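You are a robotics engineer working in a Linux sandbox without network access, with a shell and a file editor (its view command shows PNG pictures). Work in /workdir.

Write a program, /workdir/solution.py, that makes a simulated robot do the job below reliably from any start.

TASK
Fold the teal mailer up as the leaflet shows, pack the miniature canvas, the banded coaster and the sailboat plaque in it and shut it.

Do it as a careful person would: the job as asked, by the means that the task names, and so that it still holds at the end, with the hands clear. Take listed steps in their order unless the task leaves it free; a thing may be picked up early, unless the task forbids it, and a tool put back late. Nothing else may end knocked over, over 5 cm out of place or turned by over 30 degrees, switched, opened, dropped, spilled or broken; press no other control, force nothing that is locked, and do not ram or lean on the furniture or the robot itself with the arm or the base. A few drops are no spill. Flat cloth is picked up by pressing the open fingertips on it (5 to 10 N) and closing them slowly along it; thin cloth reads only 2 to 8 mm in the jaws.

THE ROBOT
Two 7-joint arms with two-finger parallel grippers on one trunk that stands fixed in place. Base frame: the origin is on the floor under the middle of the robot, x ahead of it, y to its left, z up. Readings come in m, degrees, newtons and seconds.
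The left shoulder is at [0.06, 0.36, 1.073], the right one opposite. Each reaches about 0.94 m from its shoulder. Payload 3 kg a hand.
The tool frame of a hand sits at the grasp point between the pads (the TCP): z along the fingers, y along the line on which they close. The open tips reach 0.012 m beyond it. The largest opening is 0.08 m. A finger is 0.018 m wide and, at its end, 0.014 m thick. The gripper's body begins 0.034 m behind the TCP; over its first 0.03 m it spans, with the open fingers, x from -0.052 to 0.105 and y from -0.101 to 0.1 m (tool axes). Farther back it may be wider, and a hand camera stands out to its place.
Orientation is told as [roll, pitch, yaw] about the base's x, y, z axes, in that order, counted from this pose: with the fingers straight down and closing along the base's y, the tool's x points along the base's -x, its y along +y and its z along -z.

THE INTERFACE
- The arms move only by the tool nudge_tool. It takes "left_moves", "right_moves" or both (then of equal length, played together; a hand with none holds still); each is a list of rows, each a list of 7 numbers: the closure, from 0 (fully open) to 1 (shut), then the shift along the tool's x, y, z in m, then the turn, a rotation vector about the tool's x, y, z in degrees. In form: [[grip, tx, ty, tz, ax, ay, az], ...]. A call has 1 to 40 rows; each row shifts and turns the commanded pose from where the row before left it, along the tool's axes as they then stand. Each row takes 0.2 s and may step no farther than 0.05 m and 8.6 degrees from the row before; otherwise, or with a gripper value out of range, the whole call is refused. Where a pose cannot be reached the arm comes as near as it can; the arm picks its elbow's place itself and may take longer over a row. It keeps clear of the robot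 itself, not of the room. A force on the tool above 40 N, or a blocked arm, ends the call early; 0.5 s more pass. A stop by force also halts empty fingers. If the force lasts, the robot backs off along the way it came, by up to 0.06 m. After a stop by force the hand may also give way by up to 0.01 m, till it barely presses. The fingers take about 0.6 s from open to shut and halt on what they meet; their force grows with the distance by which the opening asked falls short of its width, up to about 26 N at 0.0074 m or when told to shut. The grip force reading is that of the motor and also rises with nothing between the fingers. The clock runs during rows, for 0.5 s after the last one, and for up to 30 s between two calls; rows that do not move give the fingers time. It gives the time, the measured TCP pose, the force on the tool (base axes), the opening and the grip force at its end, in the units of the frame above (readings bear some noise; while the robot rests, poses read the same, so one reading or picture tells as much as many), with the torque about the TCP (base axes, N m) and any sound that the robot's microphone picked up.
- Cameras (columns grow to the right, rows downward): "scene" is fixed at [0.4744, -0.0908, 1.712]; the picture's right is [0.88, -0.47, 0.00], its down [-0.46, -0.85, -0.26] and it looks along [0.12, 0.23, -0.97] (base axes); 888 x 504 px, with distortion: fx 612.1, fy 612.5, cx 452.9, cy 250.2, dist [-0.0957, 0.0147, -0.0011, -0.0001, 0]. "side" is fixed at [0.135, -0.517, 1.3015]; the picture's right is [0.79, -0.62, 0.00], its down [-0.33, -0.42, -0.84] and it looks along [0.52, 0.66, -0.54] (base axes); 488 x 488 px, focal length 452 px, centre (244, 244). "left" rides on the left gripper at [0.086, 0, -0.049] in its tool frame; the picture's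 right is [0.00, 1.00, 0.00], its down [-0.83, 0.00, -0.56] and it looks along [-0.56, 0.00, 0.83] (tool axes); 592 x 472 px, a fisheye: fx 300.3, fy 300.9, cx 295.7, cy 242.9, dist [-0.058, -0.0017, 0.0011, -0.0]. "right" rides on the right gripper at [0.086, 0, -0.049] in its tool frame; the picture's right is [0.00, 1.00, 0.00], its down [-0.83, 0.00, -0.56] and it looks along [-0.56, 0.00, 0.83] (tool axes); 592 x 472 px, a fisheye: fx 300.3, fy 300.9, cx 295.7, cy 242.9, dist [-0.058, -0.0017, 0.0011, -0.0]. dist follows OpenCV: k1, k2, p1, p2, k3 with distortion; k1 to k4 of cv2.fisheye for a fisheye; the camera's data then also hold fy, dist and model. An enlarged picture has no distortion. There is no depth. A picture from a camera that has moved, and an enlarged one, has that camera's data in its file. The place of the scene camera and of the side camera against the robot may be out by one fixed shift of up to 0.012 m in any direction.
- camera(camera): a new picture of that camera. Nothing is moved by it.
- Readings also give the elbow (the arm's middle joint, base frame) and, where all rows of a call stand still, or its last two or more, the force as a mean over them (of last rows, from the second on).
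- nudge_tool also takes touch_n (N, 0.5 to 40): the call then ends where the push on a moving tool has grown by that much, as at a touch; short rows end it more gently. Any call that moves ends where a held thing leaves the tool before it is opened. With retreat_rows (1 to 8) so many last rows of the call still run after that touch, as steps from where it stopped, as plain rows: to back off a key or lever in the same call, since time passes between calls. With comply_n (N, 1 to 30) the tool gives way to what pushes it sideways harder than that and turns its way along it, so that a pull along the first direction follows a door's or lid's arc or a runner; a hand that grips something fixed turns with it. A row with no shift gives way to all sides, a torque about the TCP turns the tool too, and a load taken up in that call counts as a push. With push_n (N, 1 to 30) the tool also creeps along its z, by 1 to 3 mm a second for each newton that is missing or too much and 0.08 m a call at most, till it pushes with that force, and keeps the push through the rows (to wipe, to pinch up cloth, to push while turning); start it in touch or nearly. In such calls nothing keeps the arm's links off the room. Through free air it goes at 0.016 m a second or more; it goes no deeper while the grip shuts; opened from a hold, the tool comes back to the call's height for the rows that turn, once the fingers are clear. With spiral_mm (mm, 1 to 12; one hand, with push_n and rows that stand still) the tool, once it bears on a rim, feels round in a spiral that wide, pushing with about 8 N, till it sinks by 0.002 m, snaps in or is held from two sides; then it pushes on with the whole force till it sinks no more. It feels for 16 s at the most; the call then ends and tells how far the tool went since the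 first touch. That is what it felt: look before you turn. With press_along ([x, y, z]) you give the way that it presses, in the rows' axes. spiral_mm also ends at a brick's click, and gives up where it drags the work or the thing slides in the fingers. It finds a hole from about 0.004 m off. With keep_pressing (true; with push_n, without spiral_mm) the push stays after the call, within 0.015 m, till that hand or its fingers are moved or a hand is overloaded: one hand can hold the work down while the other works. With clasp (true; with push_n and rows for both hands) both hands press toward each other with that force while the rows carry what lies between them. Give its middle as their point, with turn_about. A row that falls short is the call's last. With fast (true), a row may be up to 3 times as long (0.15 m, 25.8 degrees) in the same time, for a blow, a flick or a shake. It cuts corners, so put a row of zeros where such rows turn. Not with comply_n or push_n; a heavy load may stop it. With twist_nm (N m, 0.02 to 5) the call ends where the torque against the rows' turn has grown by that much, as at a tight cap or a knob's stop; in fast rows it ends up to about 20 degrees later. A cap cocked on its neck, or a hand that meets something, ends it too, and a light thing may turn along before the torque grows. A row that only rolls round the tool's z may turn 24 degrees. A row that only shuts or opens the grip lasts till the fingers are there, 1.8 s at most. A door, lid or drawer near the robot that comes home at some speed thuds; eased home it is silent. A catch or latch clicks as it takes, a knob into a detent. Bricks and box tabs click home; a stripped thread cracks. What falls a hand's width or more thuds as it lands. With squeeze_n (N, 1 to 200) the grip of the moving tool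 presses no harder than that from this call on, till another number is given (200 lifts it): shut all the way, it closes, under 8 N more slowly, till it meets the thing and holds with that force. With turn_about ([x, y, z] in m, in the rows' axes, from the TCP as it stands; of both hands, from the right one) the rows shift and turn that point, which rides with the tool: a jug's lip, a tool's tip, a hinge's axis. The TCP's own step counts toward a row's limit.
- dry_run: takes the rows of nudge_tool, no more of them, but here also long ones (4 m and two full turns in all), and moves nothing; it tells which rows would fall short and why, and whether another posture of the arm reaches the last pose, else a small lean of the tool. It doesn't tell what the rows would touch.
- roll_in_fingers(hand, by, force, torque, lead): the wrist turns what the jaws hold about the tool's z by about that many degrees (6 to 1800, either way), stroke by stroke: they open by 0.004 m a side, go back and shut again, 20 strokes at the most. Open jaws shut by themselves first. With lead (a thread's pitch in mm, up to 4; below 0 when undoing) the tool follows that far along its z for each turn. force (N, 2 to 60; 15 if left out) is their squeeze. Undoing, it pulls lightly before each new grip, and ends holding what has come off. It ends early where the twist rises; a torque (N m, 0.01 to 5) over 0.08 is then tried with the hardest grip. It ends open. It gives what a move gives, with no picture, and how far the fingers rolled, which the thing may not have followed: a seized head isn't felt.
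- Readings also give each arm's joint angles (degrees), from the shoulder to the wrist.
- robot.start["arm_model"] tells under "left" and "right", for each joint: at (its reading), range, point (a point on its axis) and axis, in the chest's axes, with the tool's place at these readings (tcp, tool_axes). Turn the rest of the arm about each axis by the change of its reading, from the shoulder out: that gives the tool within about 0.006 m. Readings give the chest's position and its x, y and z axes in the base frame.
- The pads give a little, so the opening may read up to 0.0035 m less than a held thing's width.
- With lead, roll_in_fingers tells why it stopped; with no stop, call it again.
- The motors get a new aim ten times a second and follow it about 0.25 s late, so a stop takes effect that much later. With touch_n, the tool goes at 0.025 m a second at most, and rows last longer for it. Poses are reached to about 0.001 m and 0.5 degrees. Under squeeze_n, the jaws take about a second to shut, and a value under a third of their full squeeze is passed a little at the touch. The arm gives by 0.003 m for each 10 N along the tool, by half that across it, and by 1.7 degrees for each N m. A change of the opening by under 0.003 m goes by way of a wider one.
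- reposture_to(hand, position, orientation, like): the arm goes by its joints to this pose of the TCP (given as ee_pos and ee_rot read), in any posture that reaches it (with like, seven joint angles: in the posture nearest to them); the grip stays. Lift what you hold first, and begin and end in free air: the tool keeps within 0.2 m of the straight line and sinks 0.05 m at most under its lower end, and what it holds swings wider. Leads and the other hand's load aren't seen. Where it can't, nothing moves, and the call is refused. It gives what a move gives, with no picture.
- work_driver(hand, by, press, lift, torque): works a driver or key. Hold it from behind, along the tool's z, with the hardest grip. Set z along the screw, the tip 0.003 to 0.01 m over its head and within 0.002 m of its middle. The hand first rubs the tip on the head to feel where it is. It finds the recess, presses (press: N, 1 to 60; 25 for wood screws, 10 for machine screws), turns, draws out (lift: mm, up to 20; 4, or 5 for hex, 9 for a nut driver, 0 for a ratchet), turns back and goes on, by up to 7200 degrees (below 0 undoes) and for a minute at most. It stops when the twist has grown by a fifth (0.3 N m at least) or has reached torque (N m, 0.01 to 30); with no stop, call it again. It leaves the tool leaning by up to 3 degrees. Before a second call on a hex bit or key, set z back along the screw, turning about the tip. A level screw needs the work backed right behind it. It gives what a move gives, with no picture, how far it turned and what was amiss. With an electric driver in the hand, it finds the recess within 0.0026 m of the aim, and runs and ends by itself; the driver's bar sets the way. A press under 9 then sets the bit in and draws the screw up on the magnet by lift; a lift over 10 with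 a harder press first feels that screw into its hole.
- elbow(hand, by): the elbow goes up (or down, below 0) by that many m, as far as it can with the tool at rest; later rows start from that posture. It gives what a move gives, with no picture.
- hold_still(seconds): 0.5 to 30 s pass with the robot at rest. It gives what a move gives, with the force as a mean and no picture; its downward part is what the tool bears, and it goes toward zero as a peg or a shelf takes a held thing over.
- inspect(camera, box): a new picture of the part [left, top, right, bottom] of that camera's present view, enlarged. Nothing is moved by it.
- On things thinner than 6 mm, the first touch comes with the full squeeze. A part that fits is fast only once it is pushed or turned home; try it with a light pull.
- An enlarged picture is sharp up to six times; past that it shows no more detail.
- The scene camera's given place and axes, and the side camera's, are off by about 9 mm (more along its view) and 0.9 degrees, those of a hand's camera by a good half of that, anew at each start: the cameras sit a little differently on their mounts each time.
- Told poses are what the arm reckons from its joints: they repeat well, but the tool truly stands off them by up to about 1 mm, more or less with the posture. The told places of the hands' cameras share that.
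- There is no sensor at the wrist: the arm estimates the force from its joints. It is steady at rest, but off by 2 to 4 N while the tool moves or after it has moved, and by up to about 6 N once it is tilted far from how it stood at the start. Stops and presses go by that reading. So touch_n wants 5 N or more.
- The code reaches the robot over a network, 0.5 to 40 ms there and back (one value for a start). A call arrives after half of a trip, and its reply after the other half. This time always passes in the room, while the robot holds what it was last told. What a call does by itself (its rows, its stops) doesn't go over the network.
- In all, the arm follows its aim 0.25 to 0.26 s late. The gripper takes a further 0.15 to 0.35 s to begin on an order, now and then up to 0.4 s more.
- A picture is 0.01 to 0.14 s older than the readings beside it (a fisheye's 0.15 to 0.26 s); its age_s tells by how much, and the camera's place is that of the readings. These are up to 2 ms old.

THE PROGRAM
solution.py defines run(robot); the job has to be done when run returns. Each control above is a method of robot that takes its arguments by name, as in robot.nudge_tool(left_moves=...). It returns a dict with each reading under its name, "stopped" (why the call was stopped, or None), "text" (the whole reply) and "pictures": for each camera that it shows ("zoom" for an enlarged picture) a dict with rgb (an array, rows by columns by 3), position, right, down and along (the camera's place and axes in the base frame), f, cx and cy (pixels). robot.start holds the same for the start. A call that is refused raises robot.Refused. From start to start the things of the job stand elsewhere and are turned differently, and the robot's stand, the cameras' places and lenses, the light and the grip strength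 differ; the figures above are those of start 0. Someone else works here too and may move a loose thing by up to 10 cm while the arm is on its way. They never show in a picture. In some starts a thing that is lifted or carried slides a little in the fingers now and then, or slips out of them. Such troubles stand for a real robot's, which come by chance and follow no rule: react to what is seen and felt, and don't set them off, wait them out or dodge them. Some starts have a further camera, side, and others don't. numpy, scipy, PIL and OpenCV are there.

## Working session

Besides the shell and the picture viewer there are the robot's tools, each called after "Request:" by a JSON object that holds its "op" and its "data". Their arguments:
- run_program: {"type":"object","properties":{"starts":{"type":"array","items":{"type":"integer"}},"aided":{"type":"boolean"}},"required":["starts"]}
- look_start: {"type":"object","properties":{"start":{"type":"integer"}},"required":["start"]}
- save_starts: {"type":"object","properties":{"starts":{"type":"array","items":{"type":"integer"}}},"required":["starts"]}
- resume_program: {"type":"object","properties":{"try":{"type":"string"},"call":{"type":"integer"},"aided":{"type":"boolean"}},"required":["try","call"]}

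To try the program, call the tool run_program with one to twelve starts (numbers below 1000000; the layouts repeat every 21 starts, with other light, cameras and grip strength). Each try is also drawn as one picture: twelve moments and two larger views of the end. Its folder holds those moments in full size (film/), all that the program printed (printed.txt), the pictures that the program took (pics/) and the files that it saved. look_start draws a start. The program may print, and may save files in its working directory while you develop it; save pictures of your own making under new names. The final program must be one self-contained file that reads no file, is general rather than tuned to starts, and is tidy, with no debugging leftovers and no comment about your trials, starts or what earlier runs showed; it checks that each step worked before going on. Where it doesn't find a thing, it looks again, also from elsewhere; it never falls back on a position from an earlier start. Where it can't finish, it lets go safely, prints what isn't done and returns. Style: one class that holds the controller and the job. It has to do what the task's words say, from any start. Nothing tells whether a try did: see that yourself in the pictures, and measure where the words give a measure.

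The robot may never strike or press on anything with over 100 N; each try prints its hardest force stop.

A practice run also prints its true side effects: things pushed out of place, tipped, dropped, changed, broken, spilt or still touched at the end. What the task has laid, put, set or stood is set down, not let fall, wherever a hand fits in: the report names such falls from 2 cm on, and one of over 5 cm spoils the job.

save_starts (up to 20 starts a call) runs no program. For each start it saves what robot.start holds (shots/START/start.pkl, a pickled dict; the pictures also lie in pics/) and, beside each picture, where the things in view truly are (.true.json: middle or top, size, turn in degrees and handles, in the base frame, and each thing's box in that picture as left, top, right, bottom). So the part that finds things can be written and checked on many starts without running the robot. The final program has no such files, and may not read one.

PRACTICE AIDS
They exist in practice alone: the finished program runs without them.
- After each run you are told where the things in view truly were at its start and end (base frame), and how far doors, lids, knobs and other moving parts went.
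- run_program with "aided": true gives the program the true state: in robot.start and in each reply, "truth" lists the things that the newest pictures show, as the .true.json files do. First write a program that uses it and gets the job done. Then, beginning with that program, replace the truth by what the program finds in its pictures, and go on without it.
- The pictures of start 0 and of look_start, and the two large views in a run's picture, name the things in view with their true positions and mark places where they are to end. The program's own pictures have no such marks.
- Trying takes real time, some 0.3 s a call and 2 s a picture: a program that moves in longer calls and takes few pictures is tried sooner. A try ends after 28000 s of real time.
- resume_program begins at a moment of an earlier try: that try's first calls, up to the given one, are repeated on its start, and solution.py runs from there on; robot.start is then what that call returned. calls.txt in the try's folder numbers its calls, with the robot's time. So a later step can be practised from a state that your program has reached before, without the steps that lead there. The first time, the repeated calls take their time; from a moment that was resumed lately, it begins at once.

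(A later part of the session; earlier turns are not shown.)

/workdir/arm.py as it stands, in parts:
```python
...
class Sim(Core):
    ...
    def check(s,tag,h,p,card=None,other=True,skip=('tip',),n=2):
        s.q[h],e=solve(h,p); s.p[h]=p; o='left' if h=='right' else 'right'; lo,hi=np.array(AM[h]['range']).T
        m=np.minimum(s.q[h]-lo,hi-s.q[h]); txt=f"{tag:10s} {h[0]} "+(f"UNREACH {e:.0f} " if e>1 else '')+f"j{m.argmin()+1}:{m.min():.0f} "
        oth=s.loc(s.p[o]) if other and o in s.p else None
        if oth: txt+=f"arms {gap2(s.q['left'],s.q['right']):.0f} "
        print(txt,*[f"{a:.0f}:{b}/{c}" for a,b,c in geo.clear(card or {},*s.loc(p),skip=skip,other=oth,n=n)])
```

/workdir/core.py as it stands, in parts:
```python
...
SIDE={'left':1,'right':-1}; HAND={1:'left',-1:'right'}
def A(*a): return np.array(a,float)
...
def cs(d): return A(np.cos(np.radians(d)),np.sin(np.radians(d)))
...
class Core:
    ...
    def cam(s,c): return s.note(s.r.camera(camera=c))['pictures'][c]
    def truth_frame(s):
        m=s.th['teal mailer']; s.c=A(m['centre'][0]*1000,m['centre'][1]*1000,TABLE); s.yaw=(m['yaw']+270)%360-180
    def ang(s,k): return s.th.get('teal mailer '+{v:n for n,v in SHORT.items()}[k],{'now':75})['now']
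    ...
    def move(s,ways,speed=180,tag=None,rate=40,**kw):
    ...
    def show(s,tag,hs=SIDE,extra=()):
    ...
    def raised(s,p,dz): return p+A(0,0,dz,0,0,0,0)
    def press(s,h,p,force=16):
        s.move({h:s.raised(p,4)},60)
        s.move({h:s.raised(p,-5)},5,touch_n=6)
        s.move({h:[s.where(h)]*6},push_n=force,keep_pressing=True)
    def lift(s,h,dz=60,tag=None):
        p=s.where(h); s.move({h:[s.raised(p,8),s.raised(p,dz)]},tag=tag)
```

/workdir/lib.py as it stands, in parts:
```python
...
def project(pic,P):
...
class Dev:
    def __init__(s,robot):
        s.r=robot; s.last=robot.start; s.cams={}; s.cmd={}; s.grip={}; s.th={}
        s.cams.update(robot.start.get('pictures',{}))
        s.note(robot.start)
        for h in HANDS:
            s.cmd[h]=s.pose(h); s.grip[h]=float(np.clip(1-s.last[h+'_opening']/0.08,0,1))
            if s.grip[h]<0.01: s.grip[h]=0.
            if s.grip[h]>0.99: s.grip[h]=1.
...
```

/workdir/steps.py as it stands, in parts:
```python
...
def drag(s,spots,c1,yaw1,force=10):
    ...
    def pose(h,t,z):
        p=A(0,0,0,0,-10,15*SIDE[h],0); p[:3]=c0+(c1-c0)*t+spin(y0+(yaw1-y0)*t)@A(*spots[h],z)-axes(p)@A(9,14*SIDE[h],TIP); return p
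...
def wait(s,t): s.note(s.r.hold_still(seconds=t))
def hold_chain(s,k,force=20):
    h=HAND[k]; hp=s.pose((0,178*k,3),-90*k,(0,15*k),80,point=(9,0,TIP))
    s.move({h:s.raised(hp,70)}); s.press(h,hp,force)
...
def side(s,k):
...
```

View /workdir/v/a.png

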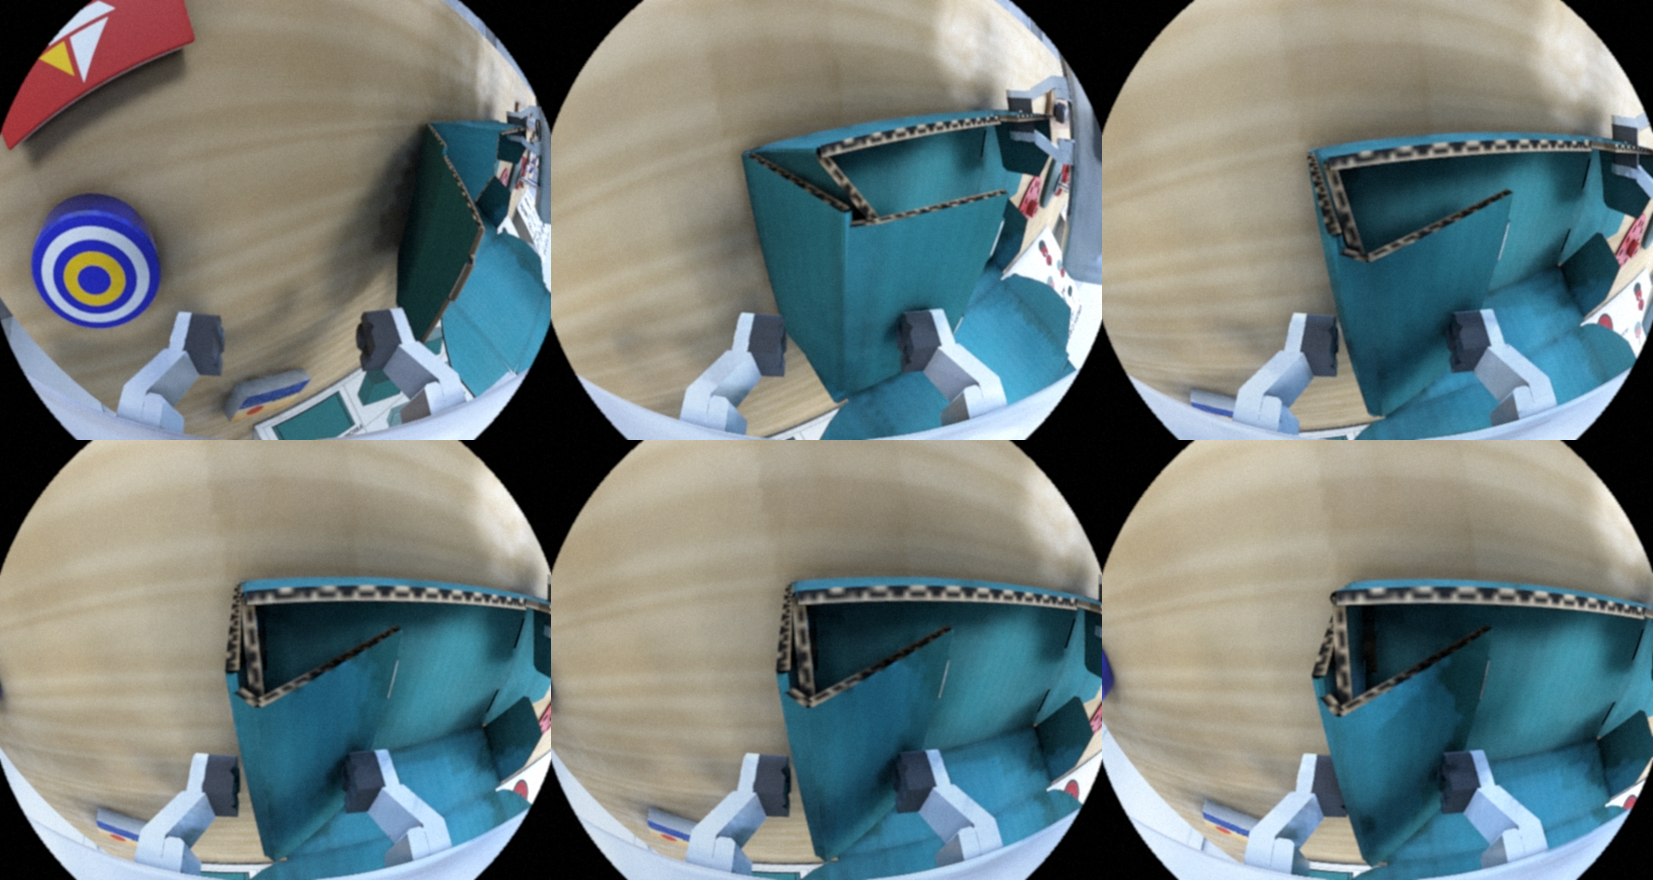

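```bash
cd /workdir
grep -h "B=" runs/027_start8/printed.txt runs/029_start8/printed.txt runs/030_start8/printed.txt | sed -E 's/\|[LR] [^|]*//g' | cut -c1-110 | head -50
cat > solution.py <<'E'
import sys; sys.path.insert(0,'/workdir')
from steps import *
@guarded
def run(s):
    s.cam('scene'); s.truth_frame(); h=L; y=20
    C=lambda t,r=46:s.pose((-56.5-r*cs(t)[0]-1.5*cs(t)[1],y,1.5+r*cs(t)[1]-1.5*cs(t)[0]),0,(-15,5*SIDE[h]),0,(-9,0,TIP))
    def rep(tag):
        s.cam('left'); print(tag,s.ang('F'),'B',s.ang('B'),np.round(s.now['left_wrist_force']))
    s.move({h:[s.raised(C(50,65),70),C(50,65),C(55)]},120); rep('start')
    for top,dwell,n in ((140,0.5,1),(140,25,1),(146,3,1),(152,3,1),(152,20,1),(146,0.5,4)):
        for i in range(n):
            s.move({h:[C(t) for t in range(70,131,15)]+[C(top)]},100); wait(s,dwell)
            if i==n-1: rep(f'held {top} {dwell}')
            s.move({h:[C(120),C(100),C(80),C(65)]},120)
        rep('   set')
E
```

```text
[59] th20 | F=79 B=4 lid=5 tuck=4 M[3, 0, 28] 0/12
[60] th40 | F=63 B=14 lid=16 M[13, 0, 46] 0/30
[62] th60 | F=34 B=54 lid=4 M[30, 0, 54] 0/58
[63] th80 | F=16 B=76 lid=2 M[47, 0, 59] 0/78
[64] th100 | B=98 M[68, -1, 59] 0/99
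[66] th120 | F=-13 B=119 M[86, -1, 51] 0/119
[67] th140 | F=-29 B=137 lid=3 M[102, 0, 41] 1/140
[73] dwell | F=-29 B=137 lid=3 M[102, 0, 41] 1/140
[76] back80 | F=14 B=78 M[48, -1, 57] 1/79
[79] Roff | F=14 B=79 M[47, -1, 57] 0/79
[80] th60 | F=11 B=67 M[28, -1, 50] 0/59
[81] th40 | F=23 B=66 M[13, -1, 39] 0/40
[83] th20 | F=50 B=66 M[2, 0, 21] 0/20
[84] th0 | F=89 B=66 M[-1, 0, 2] 0/0
[85] open | F=26 B=68 M[19, -2, 5] -2/3
[67] start | F=-29 B=137 lid=3 M[102, 0, 41] 1/140
[68] th146 | F=-40 B=139 Lo=-3 eLB=-2 lid=8 M[107, 0, 40] 1/147
[68] | F=-40 B=139 Lo=-3 eLB=-2 lid=8 M[107, 0, 40] 1/147
[70] th152 | F=-55 B=141 Lo=-2 eLB=-3 lid=17 M[112, -1, 40] 1/158
[70] | F=-55 B=141 Lo=-2 eLB=-3 lid=17 M[112, -1, 40] 1/158
[71] th158 | F=-98 B=142 eLB=-8 lid=38 M[118, -8, 37] 5/179
[71] | F=-98 B=142 eLB=-8 lid=38 M[118, -8, 37] 5/179
[72] th163 | F=-99 B=142 eLB=-9 lid=41 M[119, -8, 36] 5/176 the right forearm leant on something, up to 9 N
[72] | F=-99 B=142 eLB=-9 lid=41 M[119, -8, 36] 5/176
[81] dwell | F=-97 B=144 eLB=-14 lid=39 M[118, -8, 37] 5/176
[84] back90 | F=4 B=91 M[52, 2, 58] 1/91 the left forearm leant on something, up to 7 N
[87] Roff | F=5 B=91 M[50, 2, 58] 0/91
[91] down | F=89 B=72 lid=9 M[-2, 1, 1] 0/0
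[91] down | F=89 B=72 lid=9 M[-2, 1, 2] 0/0
[93] moved | F=90 B=72 lid=9 M[-1, 1, 2] 0/0
[104] open | F=37 B=73 M[0, 1, 2] 0/0
[118] F held | F=137 B=73 eLF=-3 eRF=-3 lid=9 M[3, 1, 1] -1/0
[120] F set | F=79 B=73 lid=9 M[3, 1, 2] -1/0
[129] eF held | F=77 B=73 eLF=141 M[6, -1, 2] -1/0
[133] behind | eLF=81 eLB=11 M[9, -4, 2] -2/0
[136] None | Ro=2 eLF=81 eLB=67 M[0, -24, 12] 0/5 stopped in row 12 (right hand): the force on the tool passed
```

Request:
{"op": "resume_program", "data": {"try": "030_start8", "call": 71, "aided": true}}

```text
start 8: the program ran to its end; ended at 208 s after 42 calls; force stops 0; side effects: mailer right inner is still touched; picture: runs/037_start8/film.png
truly, at the start (base frame, m): teal mailer middle [0.504, 0.18, 0.741], turned -89.0 degrees; miniature canvas middle [0.714, -0.089, 0.748], turned -118.0 degrees; teal mailer inside top [0.508, 0.181, 0.743], turned -89.0 degrees; banded coaster middle [0.514, -0.156, 0.748], turned 57.0 degrees; sailboat plaque middle [0.439, -0.141, 0.749], turned -77.0 degrees; teal mailer left back ear middle [0.586, 0.297, 0.741], turned to 0.0 degrees (shut 90.0, open 0.0); teal mailer left lid wing middle [0.672, 0.286, 0.741], turned to 0.0 degrees (shut 90.0, open 0.0); teal mailer back wall middle [0.589, 0.182, 0.741], turned to -0.0 degrees (shut 90.0, open 0.0); teal mailer left outer wall middle [0.502, 0.303, 0.741], turned to -0.0 degrees (shut 90.0, open 0.0); teal mailer lid middle [0.673, 0.183, 0.741], turned to -0.0 degrees (shut 90.0, open 0.0); teal mailer left wall top middle [0.501, 0.335, 0.741], turned to 0.0 degrees (shut 90.0, open 0.0); teal mailer left inner wall middle [0.501, 0.367, 0.741], turned to 0.0 degrees (shut 90.0, open 0.0); holed disc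 middle [0.635, 0.459, 0.75], turned -90.0 degrees; teal mailer tuck flap middle [0.753, 0.184, 0.741], turned to -0.0 degrees (shut 90.0, open 0.0); teal mailer right inner wall middle [0.507, -0.006, 0.741], turned to 0.0 degrees (shut 90.0, open 0.0); teal mailer left front ear middle [0.418, 0.294, 0.741], turned to -0.0 degrees (shut 90.0, open 0.0)
truly, at the end (base frame, m): teal mailer middle [0.539, 0.142, 0.742], turned -92.0 degrees; miniature canvas middle [0.714, -0.089, 0.748], turned -118.0 degrees; teal mailer inside top [0.543, 0.142, 0.743], turned -92.0 degrees; banded coaster middle [0.514, -0.156, 0.748], turned 57.0 degrees; sailboat plaque middle [0.439, -0.141, 0.749], turned -77.0 degrees; teal mailer right inner wall middle [0.532, -0.045, 0.741], turned to 0.7 degrees (shut 90.0, open 0.0); teal mailer right wall top middle [0.533, -0.013, 0.741], turned to -0.6 degrees (shut 90.0, open 0.0); teal mailer front wall middle [0.48, 0.144, 0.77], turned to 86.6 degrees (shut 90.0, open 0.0); teal mailer right outer wall middle [0.534, 0.019, 0.742], turned to -0.0 degrees (shut 90.0, open 0.0); teal mailer right front ear middle [0.473, 0.029, 0.769], turned to -8.4 degrees (shut 90.0, open 0.0); teal mailer right back ear middle [0.599, 0.025, 0.768], turned to 0.1 degrees (shut 90.0, open 0.0); teal mailer left front ear middle [0.481, 0.258, 0.769], turned to -8.4 degrees (shut 90.0, open 0.0); teal mailer right lid wing middle [0.615, 0.036, 0.852], turned to 0.6 degrees (shut 90.0, open 0.0); teal mailer left outer wall middle [0.543, 0.264, 0.742], turned to 0.0 degrees (shut 90.0, open 0.0); teal mailer back wall middle [0.604, 0.139, 0.769], turned to 73.2 degrees (shut 90.0, open 0.0); teal mailer left wall top middle [0.544, 0.296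, 0.742], turned to -0.1 degrees (shut 90.0, open 0.0)
truly, parts that move: teal mailer left back ear turns from 90 (shut) to 0 (open) degrees: 0 at the start, 0 to 0.2 on the way, 0.1 at the end; teal mailer left lid wing turns from 90 (shut) to 0 (open) degrees: 0 at the start, 0 to 0 on the way, 0 at the end; teal mailer back wall turns from 90 (shut) to 0 (open) degrees: -0 at the start, -0 to 73.2 on the way, 73.2 at the end; teal mailer left outer wall turns from 90 (shut) to 0 (open) degrees: -0 at the start, -0 to -0 on the way, 0 at the end; teal mailer lid turns from 90 (shut) to 0 (open) degrees: -0 at the start, -0 to 9.4 on the way, 9.4 at the end; teal mailer left wall top turns from 90 (shut) to 0 (open) degrees: 0 at the start, -0.1 to 0 on the way, -0.1 at the end; teal mailer left inner wall turns from 90 (shut) to 0 (open) degrees: 0 at the start, 0 to 0 on the way, 0 at the end; teal mailer tuck flap turns from 90 (shut) to 0 (open) degrees: -0 at the start, -0 to -0 on the way, -0 at the end
start 79.0 B 73.1 [-2. -1.  0.]
held 140 0.5 137.7 B 73.1 [-5.  0.  2.]
   set 80.3 B 73.1 [ 0.  0. -1.]
held 140 25 138.1 B 73.1 [-4. -1.  3.]
   set 82.2 B 73.1 [ 0.  0. -1.]
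held 146 3 142.1 B 73.1 [-5. -0.  7.]
   set 84.0 B 73.1 [ 0. -1.  0.]
held 152 3 144.3 B 73.1 [-5.  0. 10.]
   set 85.3 B 73.1 [ 1.  0. -0.]
held 152 20 145.0 B 73.2 [-4. -1.  9.]
   set 86.6 B 73.2 [-0.  0.  1.]
held 146 0.5 139.9 B 73.2 [-3. -2.  5.]
   set 86.6 B 73.2 [0. 0. 1.]
```

```bash
cd /workdir
cat > solution.py <<'E'
import sys; sys.path.insert(0,'/workdir')
from steps import *
@guarded
def run(s):
    s.cam('scene'); s.truth_frame(); h=L; y=20
    C=lambda t,r=44:s.pose((-56.5-r*cs(t)[0]-1.5*cs(t)[1],y,1.5+r*cs(t)[1]-1.5*cs(t)[0]),0,(-15,5*SIDE[h]),0,(-9,0,TIP))
    def rep(tag):
        s.cam('left'); print(tag,s.ang('F'),'ears',s.ang('eLF'),s.ang('eRF'),np.round(s.now['left_wrist_force']))
    s.move({h:[s.raised(C(50,65),70),C(50,65),C(55)]},120); rep('start')
    s.move({h:[C(t) for t in range(70,131,15)]+[C(145)]},100)
    for top in (152,158,164,170,176,182):
        s.move({h:C(top)},20); rep(f'held {top}')
        if np.linalg.norm(s.now['left_wrist_force'])>27 or s.ang('F')>168: break
    wait(s,5); s.cam('side')
    s.move({h:[C(140),C(120),C(100),C(80),C(65)]},120); rep('   set')
E
```

```text
(no output)
```

Request:
{"op": "resume_program", "data": {"try": "030_start8", "call": 71, "aided": true}}

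```text
start 8: the program ran to its end; ended at 135 s after 14 calls; force stops 1, the hardest at 41 N; side effects: mailer right inner is still touched; picture: runs/038_start8/film.png
truly, at the start (base frame, m): teal mailer middle [0.504, 0.18, 0.741], turned -89.0 degrees; miniature canvas middle [0.714, -0.089, 0.748], turned -118.0 degrees; teal mailer inside top [0.508, 0.181, 0.743], turned -89.0 degrees; banded coaster middle [0.514, -0.156, 0.748], turned 57.0 degrees; sailboat plaque middle [0.439, -0.141, 0.749], turned -77.0 degrees; teal mailer left back ear middle [0.586, 0.297, 0.741], turned to 0.0 degrees (shut 90.0, open 0.0); teal mailer left lid wing middle [0.672, 0.286, 0.741], turned to 0.0 degrees (shut 90.0, open 0.0); teal mailer back wall middle [0.589, 0.182, 0.741], turned to -0.0 degrees (shut 90.0, open 0.0); teal mailer left outer wall middle [0.502, 0.303, 0.741], turned to -0.0 degrees (shut 90.0, open 0.0); teal mailer lid middle [0.673, 0.183, 0.741], turned to -0.0 degrees (shut 90.0, open 0.0); teal mailer left wall top middle [0.501, 0.335, 0.741], turned to 0.0 degrees (shut 90.0, open 0.0); teal mailer left inner wall middle [0.501, 0.367, 0.741], turned to 0.0 degrees (shut 90.0, open 0.0); holed disc middle [0.635, 0.459, 0.75], turned -90.0 degrees; teal mailer tuck flap middle [0.753, 0.184, 0.741], turned to -0.0 degrees (shut 90.0, open 0.0); teal mailer right inner wall middle [0.507, -0.006, 0.741], turned to 0.0 degrees (shut 90.0, open 0.0); teal mailer left front ear middle [0.418, 0.294, 0.741], turned to -0.0 degrees (shut 90.0, open 0.0)
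truly, at the end (base frame, m): teal mailer middle [0.542, 0.145, 0.742], turned -92.0 degrees; miniature canvas middle [0.714, -0.089, 0.748], turned -118.0 degrees; teal mailer inside top [0.546, 0.145, 0.743], turned -92.0 degrees; banded coaster middle [0.514, -0.156, 0.748], turned 57.0 degrees; sailboat plaque middle [0.439, -0.141, 0.749], turned -77.0 degrees; teal mailer right inner wall middle [0.534, -0.042, 0.741], turned to 0.2 degrees (shut 90.0, open 0.0); teal mailer right wall top middle [0.536, -0.01, 0.741], turned to -0.1 degrees (shut 90.0, open 0.0); teal mailer front wall middle [0.486, 0.147, 0.77], turned to 90.9 degrees (shut 90.0, open 0.0); teal mailer right outer wall middle [0.537, 0.022, 0.742], turned to -0.0 degrees (shut 90.0, open 0.0); teal mailer right back ear middle [0.602, 0.028, 0.768], turned to 0.1 degrees (shut 90.0, open 0.0); teal mailer right front ear middle [0.471, 0.035, 0.769], turned to -23.2 degrees (shut 90.0, open 0.0); teal mailer left front ear middle [0.48, 0.26, 0.769], turned to -23.2 degrees (shut 90.0, open 0.0); teal mailer right lid wing middle [0.618, 0.039, 0.852], turned to 0.6 degrees (shut 90.0, open 0.0); teal mailer left outer wall middle [0.546, 0.267, 0.742], turned to 0.1 degrees (shut 90.0, open 0.0); teal mailer back wall middle [0.606, 0.142, 0.769], turned to 73.2 degrees (shut 90.0, open 0.0); teal mailer left wall top middle [0.547, 0.3, 0.742], turned to -0.1 degrees (shut 90.0, open 0.0)
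truly, parts that move: teal mailer left back ear turns from 90 (shut) to 0 (open) degrees: 0 at the start, 0 to 0.2 on the way, 0.2 at the end; teal mailer left lid wing turns from 90 (shut) to 0 (open) degrees: 0 at the start, 0 to 0 on the way, 0 at the end; teal mailer back wall turns from 90 (shut) to 0 (open) degrees: -0 at the start, -0 to 73.2 on the way, 73.2 at the end; teal mailer left outer wall turns from 90 (shut) to 0 (open) degrees: -0 at the start, -0 to 0.2 on the way, 0.1 at the end; teal mailer lid turns from 90 (shut) to 0 (open) degrees: -0 at the start, -0 to 9.3 on the way, 9.3 at the end; teal mailer left wall top turns from 90 (shut) to 0 (open) degrees: 0 at the start, -0.1 to 0 on the way, -0.1 at the end; teal mailer left inner wall turns from 90 (shut) to 0 (open) degrees: 0 at the start, 0 to 0 on the way, 0 at the end; teal mailer tuck flap turns from 90 (shut) to 0 (open) degrees: -0 at the start, -0 to -0 on the way, -0 at the end
start 79.0 ears -1.2 -1.2 [-1. -1.  0.]
held 152 143.9 ears -12.5 -12.5 [-10.   2.  20.]
[126] None |L [-23 18 27] F[-1 -3 6] op13.0 err[ 1.3 -1.5 9.8 -0.1 -1.2 -0.1] | F=143 B=73 eLF=-17 eRF=-17 lid=9 M[8, 4, 1] -1/0 stopped in row 3 (left hand): the force on the tool passed its limit at 41 N (the readings are from after the stop); the commanded pose is now the mea
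held 158 143.1 ears -16.7 -16.7 [-1. -2.  6.]
held 164 148.0 ears -23.4 -23.4 [-3.  2. 31.]
   set 90.9 ears -23.2 -23.2 [-0.  0. -0.]
```

```bash
cd /workdir
sed -n '/16[0-9]\|17[0-9]/p' runs/036_start8/calls.txt | cut -c1-90 | tail -n 22; head -n 3 runs/036_start8/calls.txt | cut -c1-200
cat > t.py <<'E'
from arm import *
from steps import *
s=Sim((540,140),0)
for k in (1,-1):
  for lean in (60,70,76,82):
    for B,z,gap in ((72,61.7,80),(90,56,46)):
        card=dict(F=B+2,B=B,lid=5,eLF=72,eLB=72,eRF=72,eRB=72)
        p=s.pose((0,99*k,z),90*k,(0,lean*k),gap,(-9,0,TIP-6))
        s.p={}; s.check(f'{lean} B{B}',HAND[k],p,card,skip=('tip',),n=3)
E
python t.py
```

```text
93 162.1 s hold_still
94 162.1 s camera
95 164.2 s nudge_tool
96 164.3 s camera
97 166.6 s nudge_tool
98 169.3 s nudge_tool
99 172.8 s hold_still
100 174.6 s nudge_tool
101 175.9 s nudge_tool
102 175.9 s camera
103 176.0 s camera
104 177.7 s nudge_tool
105 179.2 s nudge_tool
1 0.1 s camera
2 2.6 s nudge_tool
3 3.7 s nudge_tool
60 B72     l j4:44  -8:body/wL 11:neck-/eLB 12:neck+/eLF
60 B90     l j4:45  -6:body/wL 3:root-/wL 10:neck-/wL
70 B72     l j4:47  -2:body/wL 11:neck-/eLB 12:neck+/eLF
70 B90     l j4:48  2:body/wL 4:root-/wL 10:neck-/wL
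76 B72     l j4:49  2:body/wL 11:neck-/eLB 11:neck+/eLF
76 B90     l j4:49  6:root-/wL 7:body/wL 10:neck-/wL
82 B72     l j4:51  7:body/wL 11:neck-/eLB 11:neck+/eLF
82 B90     l j4:52  8:root-/wL 11:neck-/wL 12:body/wL
60 B72     r j4:58  -8:body/wR 11:neck+/eRB 12:neck-/eRF
60 B90     r j4:58  -6:body/wR 3:root+/wR 10:neck+/wR
70 B72     r j4:58  -2:body/wR 11:neck+/eRB 12:neck-/eRF
70 B90     r j4:58  2:body/wR 4:root+/wR 10:neck+/wR
76 B72     r j2:58  2:body/wR 11:neck+/eRB 11:neck-/eRF
76 B90     r j2:57  6:root+/wR 7:body/wR 10:neck+/wR
82 B72     r j2:55  7:body/wR 11:neck+/eRB 11:neck-/eRF
82 B90     r j2:54  8:root+/wR 11:neck+/wR 12:body/wR
```

```bash
cd /workdir; ls runs/027_start8; for r in 023 026 027 029 030; do echo "== $r"; cat runs/${r}_start8/solution.py 2>/dev/null | head -40; done; head -n 8 runs/023_start8/printed.txt | cut -c1-200;  head -n 8 runs/027_start8/printed.txt | cut -c1-200
```

```text
calls.txt
film
film.png
pics
printed.txt
solution.py
== 023
import sys; sys.path.insert(0,'/workdir')
from steps import *
@guarded
def run(s):
    s.cam('scene'); s.truth_frame()
    drag(s,{L:(0,185),R:(0,-185)},s.c+A(-40,-60,0),0); s.cam('scene'); s.truth_frame(); front(s)
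== 026
import sys; sys.path.insert(0,'/workdir')
from steps import *
@guarded
def run(s):
    s.cam('scene'); s.truth_frame()
    s.move({L:s.pose((-130,35,60),0)})
    s.lift(R,70); hp=s.pose((0,-178,3),90,(0,-15),80,point=(9,0,TIP)); s.move({R:s.raised(hp,60)}); s.press(R,hp,20)
    B=lambda x,z,lean=-15,k=-9:s.pose((x,-25,z),0,(lean,0),0,(k,0,TIP))
    def C(t,r=46): return B(-56.5-r*cs(t)[0]-1.5*cs(t)[1],1.5+r*cs(t)[1]-1.5*cs(t)[0],-15)
    def wait(t): s.note(s.r.hold_still(seconds=t))
    s.move({L:[B(-135,60),B(-130,15),B(-105,15)]},80)
    way=[C(t) for t in range(30,131,10)]
    s.move({L:way},80); wait(2); s.move({L:[C(110),C(90),C(60),C(50,60),C(60,110)]},120,tag='set')
    s.cam('scene'); s.truth_frame()
    def P(th,lean,gap=0,r=42,y=55,k=113.1): return s.pose((56.6-k*cs(th)[0]+r*cs(lean)[1],y,1.5+k*cs(th)[1]+r*cs(lean)[0]),-90,(lean,0),gap,(0,0,0))
    s.move({L:[P(0,-12,60,100),P(0,-12,60)]})
    s.move({L:P(0,-12)},tag='pinch'); print(s.now['left_gripper_force'])
    s.move({L:P(0,0)},tag='up')
    s.lift(R,90); hp=s.pose((248,-45,3),150,(10,-10),0,point=(-9,0,TIP)); s.move({R:[s.pose((150,-160,110),120,(5,-15)),s.raised(hp,60)]}); s.press(R,hp,16); s.show('pin'); s.cam('side')
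    lean=lambda th:max(0,(th-70)*.3)
    for a in range(0,140,20):
        s.move({L:[P(t,lean(t),k=114) for t in (a+10,a+20)]},80,tag=f'th{a+20}')
    s.cam('side'); wait(5); s.show('dwell')
    s.move({L:[P(t,lean(t),k=114) for t in range(130,79,-10)]},100,tag='back80')
    s.lift(R,60); s.move({R:s.pose((150,-260,120),110,(5,-15))},tag='Roff')
    for a in range(80,0,-20):
        s.move({L:[P(t,-t*(80-t)/60,k=114) for t in (a-10,a-20)]},80,tag=f'th{a-20}')
    s.move({L:P(0,0,60)},tag='open'); s.cam('side')
== 027
import sys; sys.path.insert(0,'/workdir')
from steps import *
@guarded
def run(s):
    s.cam('scene'); s.truth_frame()
    def wait(t): s.note(s.r.hold_still(seconds=t))
    def P(th,lean,gap=0,r=42,y=55,k=113.1): return s.pose((56.6-k*cs(th)[0]+r*cs(lean)[1],y,1.5+k*cs(th)[1]+r*cs(lean)[0]),-90,(lean,0),gap,(0,0,0))
    s.lift(R,90); s.c+=A(-40,-20,0); s.move({L:P(0,0)},60,tag='pull')
    hp=s.pose((248,-45,3),150,(5,-10),0,point=(-9,0,TIP)); s.move({R:[s.pose((150,-160,110),120,(5,-15)),s.raised(hp,60)]}); s.press(R,hp,16); s.show('pin'); s.cam('side')
    lean=lambda th:max(0,(th-70)*.3)
    for a in range(0,140,20):
        s.move({L:[P(t,lean(t),k=114) for t in (a+10,a+20)]},80,tag=f'th{a+20}')
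    s.cam('side'); wait(5); s.show('dwell')
    s.move({L:[P(t,lean(t),k=114) for t in range(130,79,-10)]},100,tag='back80')
    s.lift(R,60); s.move({R:s.pose((150,-260,120),110,(5,-15))},tag='Roff')
    for a in range(80,0,-20):
        s.move({L:[P(t,-t*(80-t)/60,k=114) for t in (a-10,a-20)]},80,tag=f'th{a-20}')
    s.move({L:P(0,0,60)},tag='open'); s.cam('side')
== 029
import sys; sys.path.insert(0,'/workdir')
from steps import *
@guarded
def run(s):
    s.c=A(438,118,TABLE); s.yaw=-2.; s.cam('scene')
    def wait(t): s.note(s.r.hold_still(seconds=t))
    def P(th,lean,gap=0,r=42,y=55,k=113.1): return s.pose((56.6-k*cs(th)[0]+r*cs(lean)[1],y,1.5+k*cs(th)[1]+r*cs(lean)[0]),-90,(lean,0),gap,(0,0,0))
    s.show('start')
    for a,l in ((146,18),(152,15),(158,12),(163,10)): s.move({L:P(a,l,k=112)},40,tag=f'th{a}'); s.show('',[R])
    s.cam('side'); wait(8); s.show('dwell')
    lean=lambda th:max(0,(th-70)*.2)
    s.move({L:[P(t,lean(t),k=114) for t in range(150,89,-10)]},100,tag='back90')
    s.lift(R,60); s.move({R:s.pose((150,-260,120),110,(5,-15))},tag='Roff')
    s.move({L:[P(t,-t*(90-t)/90,k=115) for t in range(80,-1,-10)]},80,tag='down'); s.cam('side'); s.show('down')
== 030
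import sys; sys.path.insert(0,'/workdir')
from steps import *
@guarded
def run(s):
    s.cam('scene'); s.truth_frame()
    def P(lean,gap=0,r=42,y=55): return s.pose((-56.5+r*cs(lean)[1],y,1.5+r*cs(lean)[0]),-90,(lean,0),gap,(0,0,0))
    s.c=A(530,140,TABLE); s.yaw=0; s.move({L:P(0)},60,tag='moved')
    hold_chain(s,-1)
    s.move({L:P(-30)}); s.move({L:P(-30,60)},tag='open'); s.move({L:[P(-20,60,100),s.pose((-120,40,90),0,(-10,5),0)]})
    s.cam('scene'); s.truth_frame()
    front_crease(s)
    s.cam('scene'); s.truth_frame()
    ears(s,1)
    s.move({L:s.pose((-20,178,100),-90,(0,15),80)}); hold_chain(s,1); s.lift(R,90); s.move({R:s.pose((-80,-150,100),0,(0,-15),0)})
    s.cam('scene'); s.truth_frame()
    ears(s,-1); s.cam('side'); s.show('end')
[8] drag |L [-28.7 113.1 6.8] F[3.3 3.3 4.6] op0.0 |R [ -29.1 -223.8 4.9] F[ 5.5 7.9 18.4] op0.0 err[ 6.1 7.4 -2.8 0.5 -0.7 -0.4] | M[-33, -44, 2] 0/0
[9] up |L [-29.1 112.3 75. ] F[ 0.2 -1. -1.1] op0.0 |R [ -32.9 -227.9 64.5] F[ 0.1 -1.4 -0.6] op0.0 err[ -3.6 -4.1 -10.3 -0.2 0.7 0.4] | M[-34, -46, 2] -1/0
[20] under |L [-111.3 35.2 -22.3] F[-6.1 -0.8 0. ] op0.0 | M[1, 1, 1] 0/0
[23] 90 |L [-66.5 35.4 38.5] F[-5.7 -0.4 -1.2] op0.0 | F=83 M[4, 3, 2] -1/0
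[24] off |L [-108.1 34.6 41.6] F[0.8 0.7 0.5] op0.0 | F=39 M[4, 3, 1] -1/0
[31] pinch |L [-67. 32. 39.5] F[ 1.1 0.4 -0.2] op0.0 | F=32 M[17, 3, 2] -1/0
15.9
[34] 112 |L [-42.2 32. 38.7] F[ 0. -1.1 -0.5] op0.0 | F=32 M[17, 3, 2] -1/0
[50] pull |L [-56.3 55.3 31.6] F[1.4 0.3 0.4] op2.8 | F=89 M[0, 0, 2] 0/0
[58] pin |L [-56.1 55. 32. ] F[ 1.6 -0.2 -0.5] op2.8 |R [256.8 -47.8 3.8] F[-6.1 -4.1 17.4] op0.0 | F=89 M[1, 0, 2] 0/0
[59] th20 |L [-51.7 55.3 69.3] F[-2.6 1.5 1.6] op2.8 | F=79 B=4 lid=5 tuck=4 M[3, 0, 28] 0/12
[60] th40 |L [-33.8 55.7 104.5] F[-7.9 4.3 1.6] op3.1 err[-2.8 0.8 0.1 0. 1. -0.2] | F=63 B=14 lid=16 M[13, 0, 46] 0/30
[62] th60 |L [ 1.5 55.2 131.3] F[-8.2 0.9 4.1] op3.1 | F=34 B=54 lid=4 M[30, 0, 54] 0/58
[63] th80 |L [ 37.9 54.6 144.2] F[-5. 1.6 3.4] op2.8 | F=16 B=76 lid=2 M[47, 0, 59] 0/78
[64] th100 |L [ 82. 55. 143.3] F[-1.3 3.5 4. ] op2.8 | B=98 M[68, -1, 59] 0/99
[66] th120 |L [121.9 55.2 129.3] F[-0.3 2.1 4.3] op2.8 | F=-13 B=119 M[86, -1, 51] 0/119
```

```bash
cd /workdir; cat > rect.py <<'E'
import pickle,sys,json,numpy as np,cv2
from lib import project
def rect(pic,x0=0.95,x1=0.15,y0=0.6,y1=-0.45,res=0.0025,z=0.74):
    X,Y=np.meshgrid(np.arange(x0,x1,-res),np.arange(y0,y1,-res),indexing='ij')
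    q=project(pic,np.c_[X.ravel(),Y.ravel(),np.full(X.size,z)]).astype(np.float32)
    return cv2.remap(pic['rgb'],q[:,0].reshape(X.shape),q[:,1].reshape(X.shape),cv2.INTER_LINEAR)
if __name__=='__main__':
    ims=[]
    for n in sys.argv[1:]:
        d=pickle.load(open(f'shots/{n}/start.pkl','rb')); im=rect(d['pictures']['scene']).copy()
        for x in np.arange(0.3,0.91,0.1): r=int((0.95-x)/0.0025); cv2.line(im,(0,r),(12,r),(255,0,0),1); cv2.putText(im,f'{x:.1f}',(14,r+4),0,0.35,(255,0,0),1)
        for y in (0.4,0,-0.2): c=int((0.6-y)/0.0025); cv2.line(im,(c,0),(c,12),(255,0,0),1); cv2.putText(im,f'{y:.1f}',(c-8,24),0,0.35,(255,0,0),1)
        cv2.putText(im,n,(380,310),0,0.7,(255,255,0),2); ims.append(im)
    while len(ims)%4: ims.append(ims[0]*0)
    cv2.imwrite('v/a.png',np.vstack([np.hstack(ims[i:i+4]) for i in range(0,len(ims),4)])[...,::-1])
E
python rect.py 8 29 0 21 11 9 1 17 20 13 19 7
```

```text
(no output)
```

View /workdir/v/a.png

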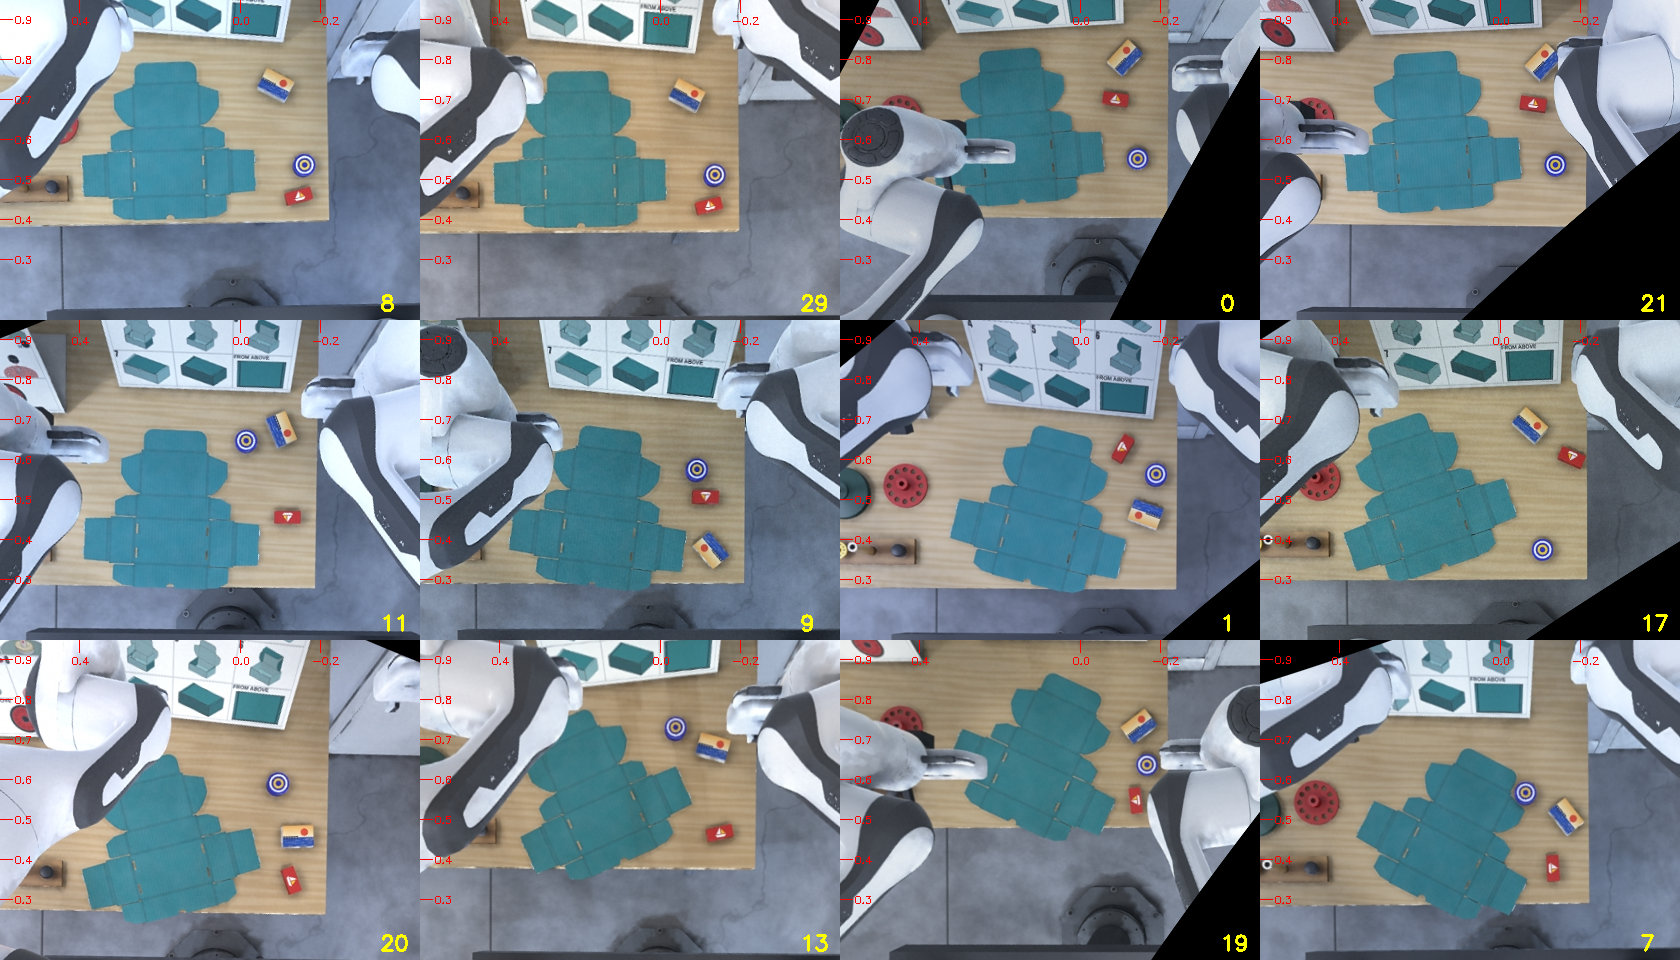

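```bash
cd /workdir; cat >> steps.py <<'E'
def front_wall(s,h=L,y=20):
    B=lambda x,z,lean=-30:s.pose((x,y,z),0,(lean,5),0,(-9,0,TIP))
    C=lambda t,r=45:B(-56.5-r*cs(t)[0]-1.5*cs(t)[1],1.5+r*cs(t)[1]-1.5*cs(t)[0],min(-15,-30+(t-45)/4))
    s.move({h:B(-135,60)}); s.move({h:[B(-132,0),B(-124,-18),B(-104,-18)]},80,tag='under')
    s.move({h:[B(-104,0)]+[C(t) for t in range(20,141,15)]+[C(145)]},60); wait(s,5); s.show('F held',[h])
    s.move({h:[C(120),C(100),C(80),C(60),C(60,100)]},120,tag='F set')
def back_wall(s):
    def P(th,lean,gap=0,r=42,y=55,k=113.1): return s.pose((56.6-k*cs(th)[0]+r*cs(lean)[1],y,1.5+k*cs(th)[1]+r*cs(lean)[0]),-90,(lean,0),gap,(0,0,0))
    s.move({L:[P(0,-12,60,100),P(0,-12,60)]}); s.move({L:P(0,-12)},tag='pinch'); s.move({L:P(0,0)})
    s.lift(R,90); s.c[0]=min(s.c[0],440); s.move({L:P(0,0)},60,tag='pull')
    hp=s.pose((248,-45,3),150,(5,-10),0,point=(-9,0,TIP)); s.move({R:[s.pose((150,-160,110),120,(5,-15)),s.raised(hp,60)]}); s.press(R,hp,16)
    lean=lambda th:max(0,(th-70)*.3)
    s.move({L:[P(t,lean(t),k=114) for t in range(10,141,10)]},80); wait(s,5); s.show('B held')
    s.move({L:[P(t,lean(t),k=114) for t in range(130,89,-10)]},100)
    s.lift(R,60); s.move({R:s.pose((150,-260,120),110,(5,-15))})
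    s.move({L:[P(t,-t*(90-t)/90,k=115) for t in range(80,-1,-10)]},80); s.cam('left'); s.show('down')
E
cat > solution.py <<'E'
import sys; sys.path.insert(0,'/workdir')
from steps import *
@guarded
def run(s):
    s.cam('scene'); s.truth_frame()
    drag(s,{L:(0,185),R:(0,-185)},s.c+A(-48,-25,0),0); s.cam('scene'); s.truth_frame()
    hold_chain(s,-1); front_wall(s); s.cam('scene'); s.truth_frame(); back_wall(s)
E
```

```text
(no output)
```

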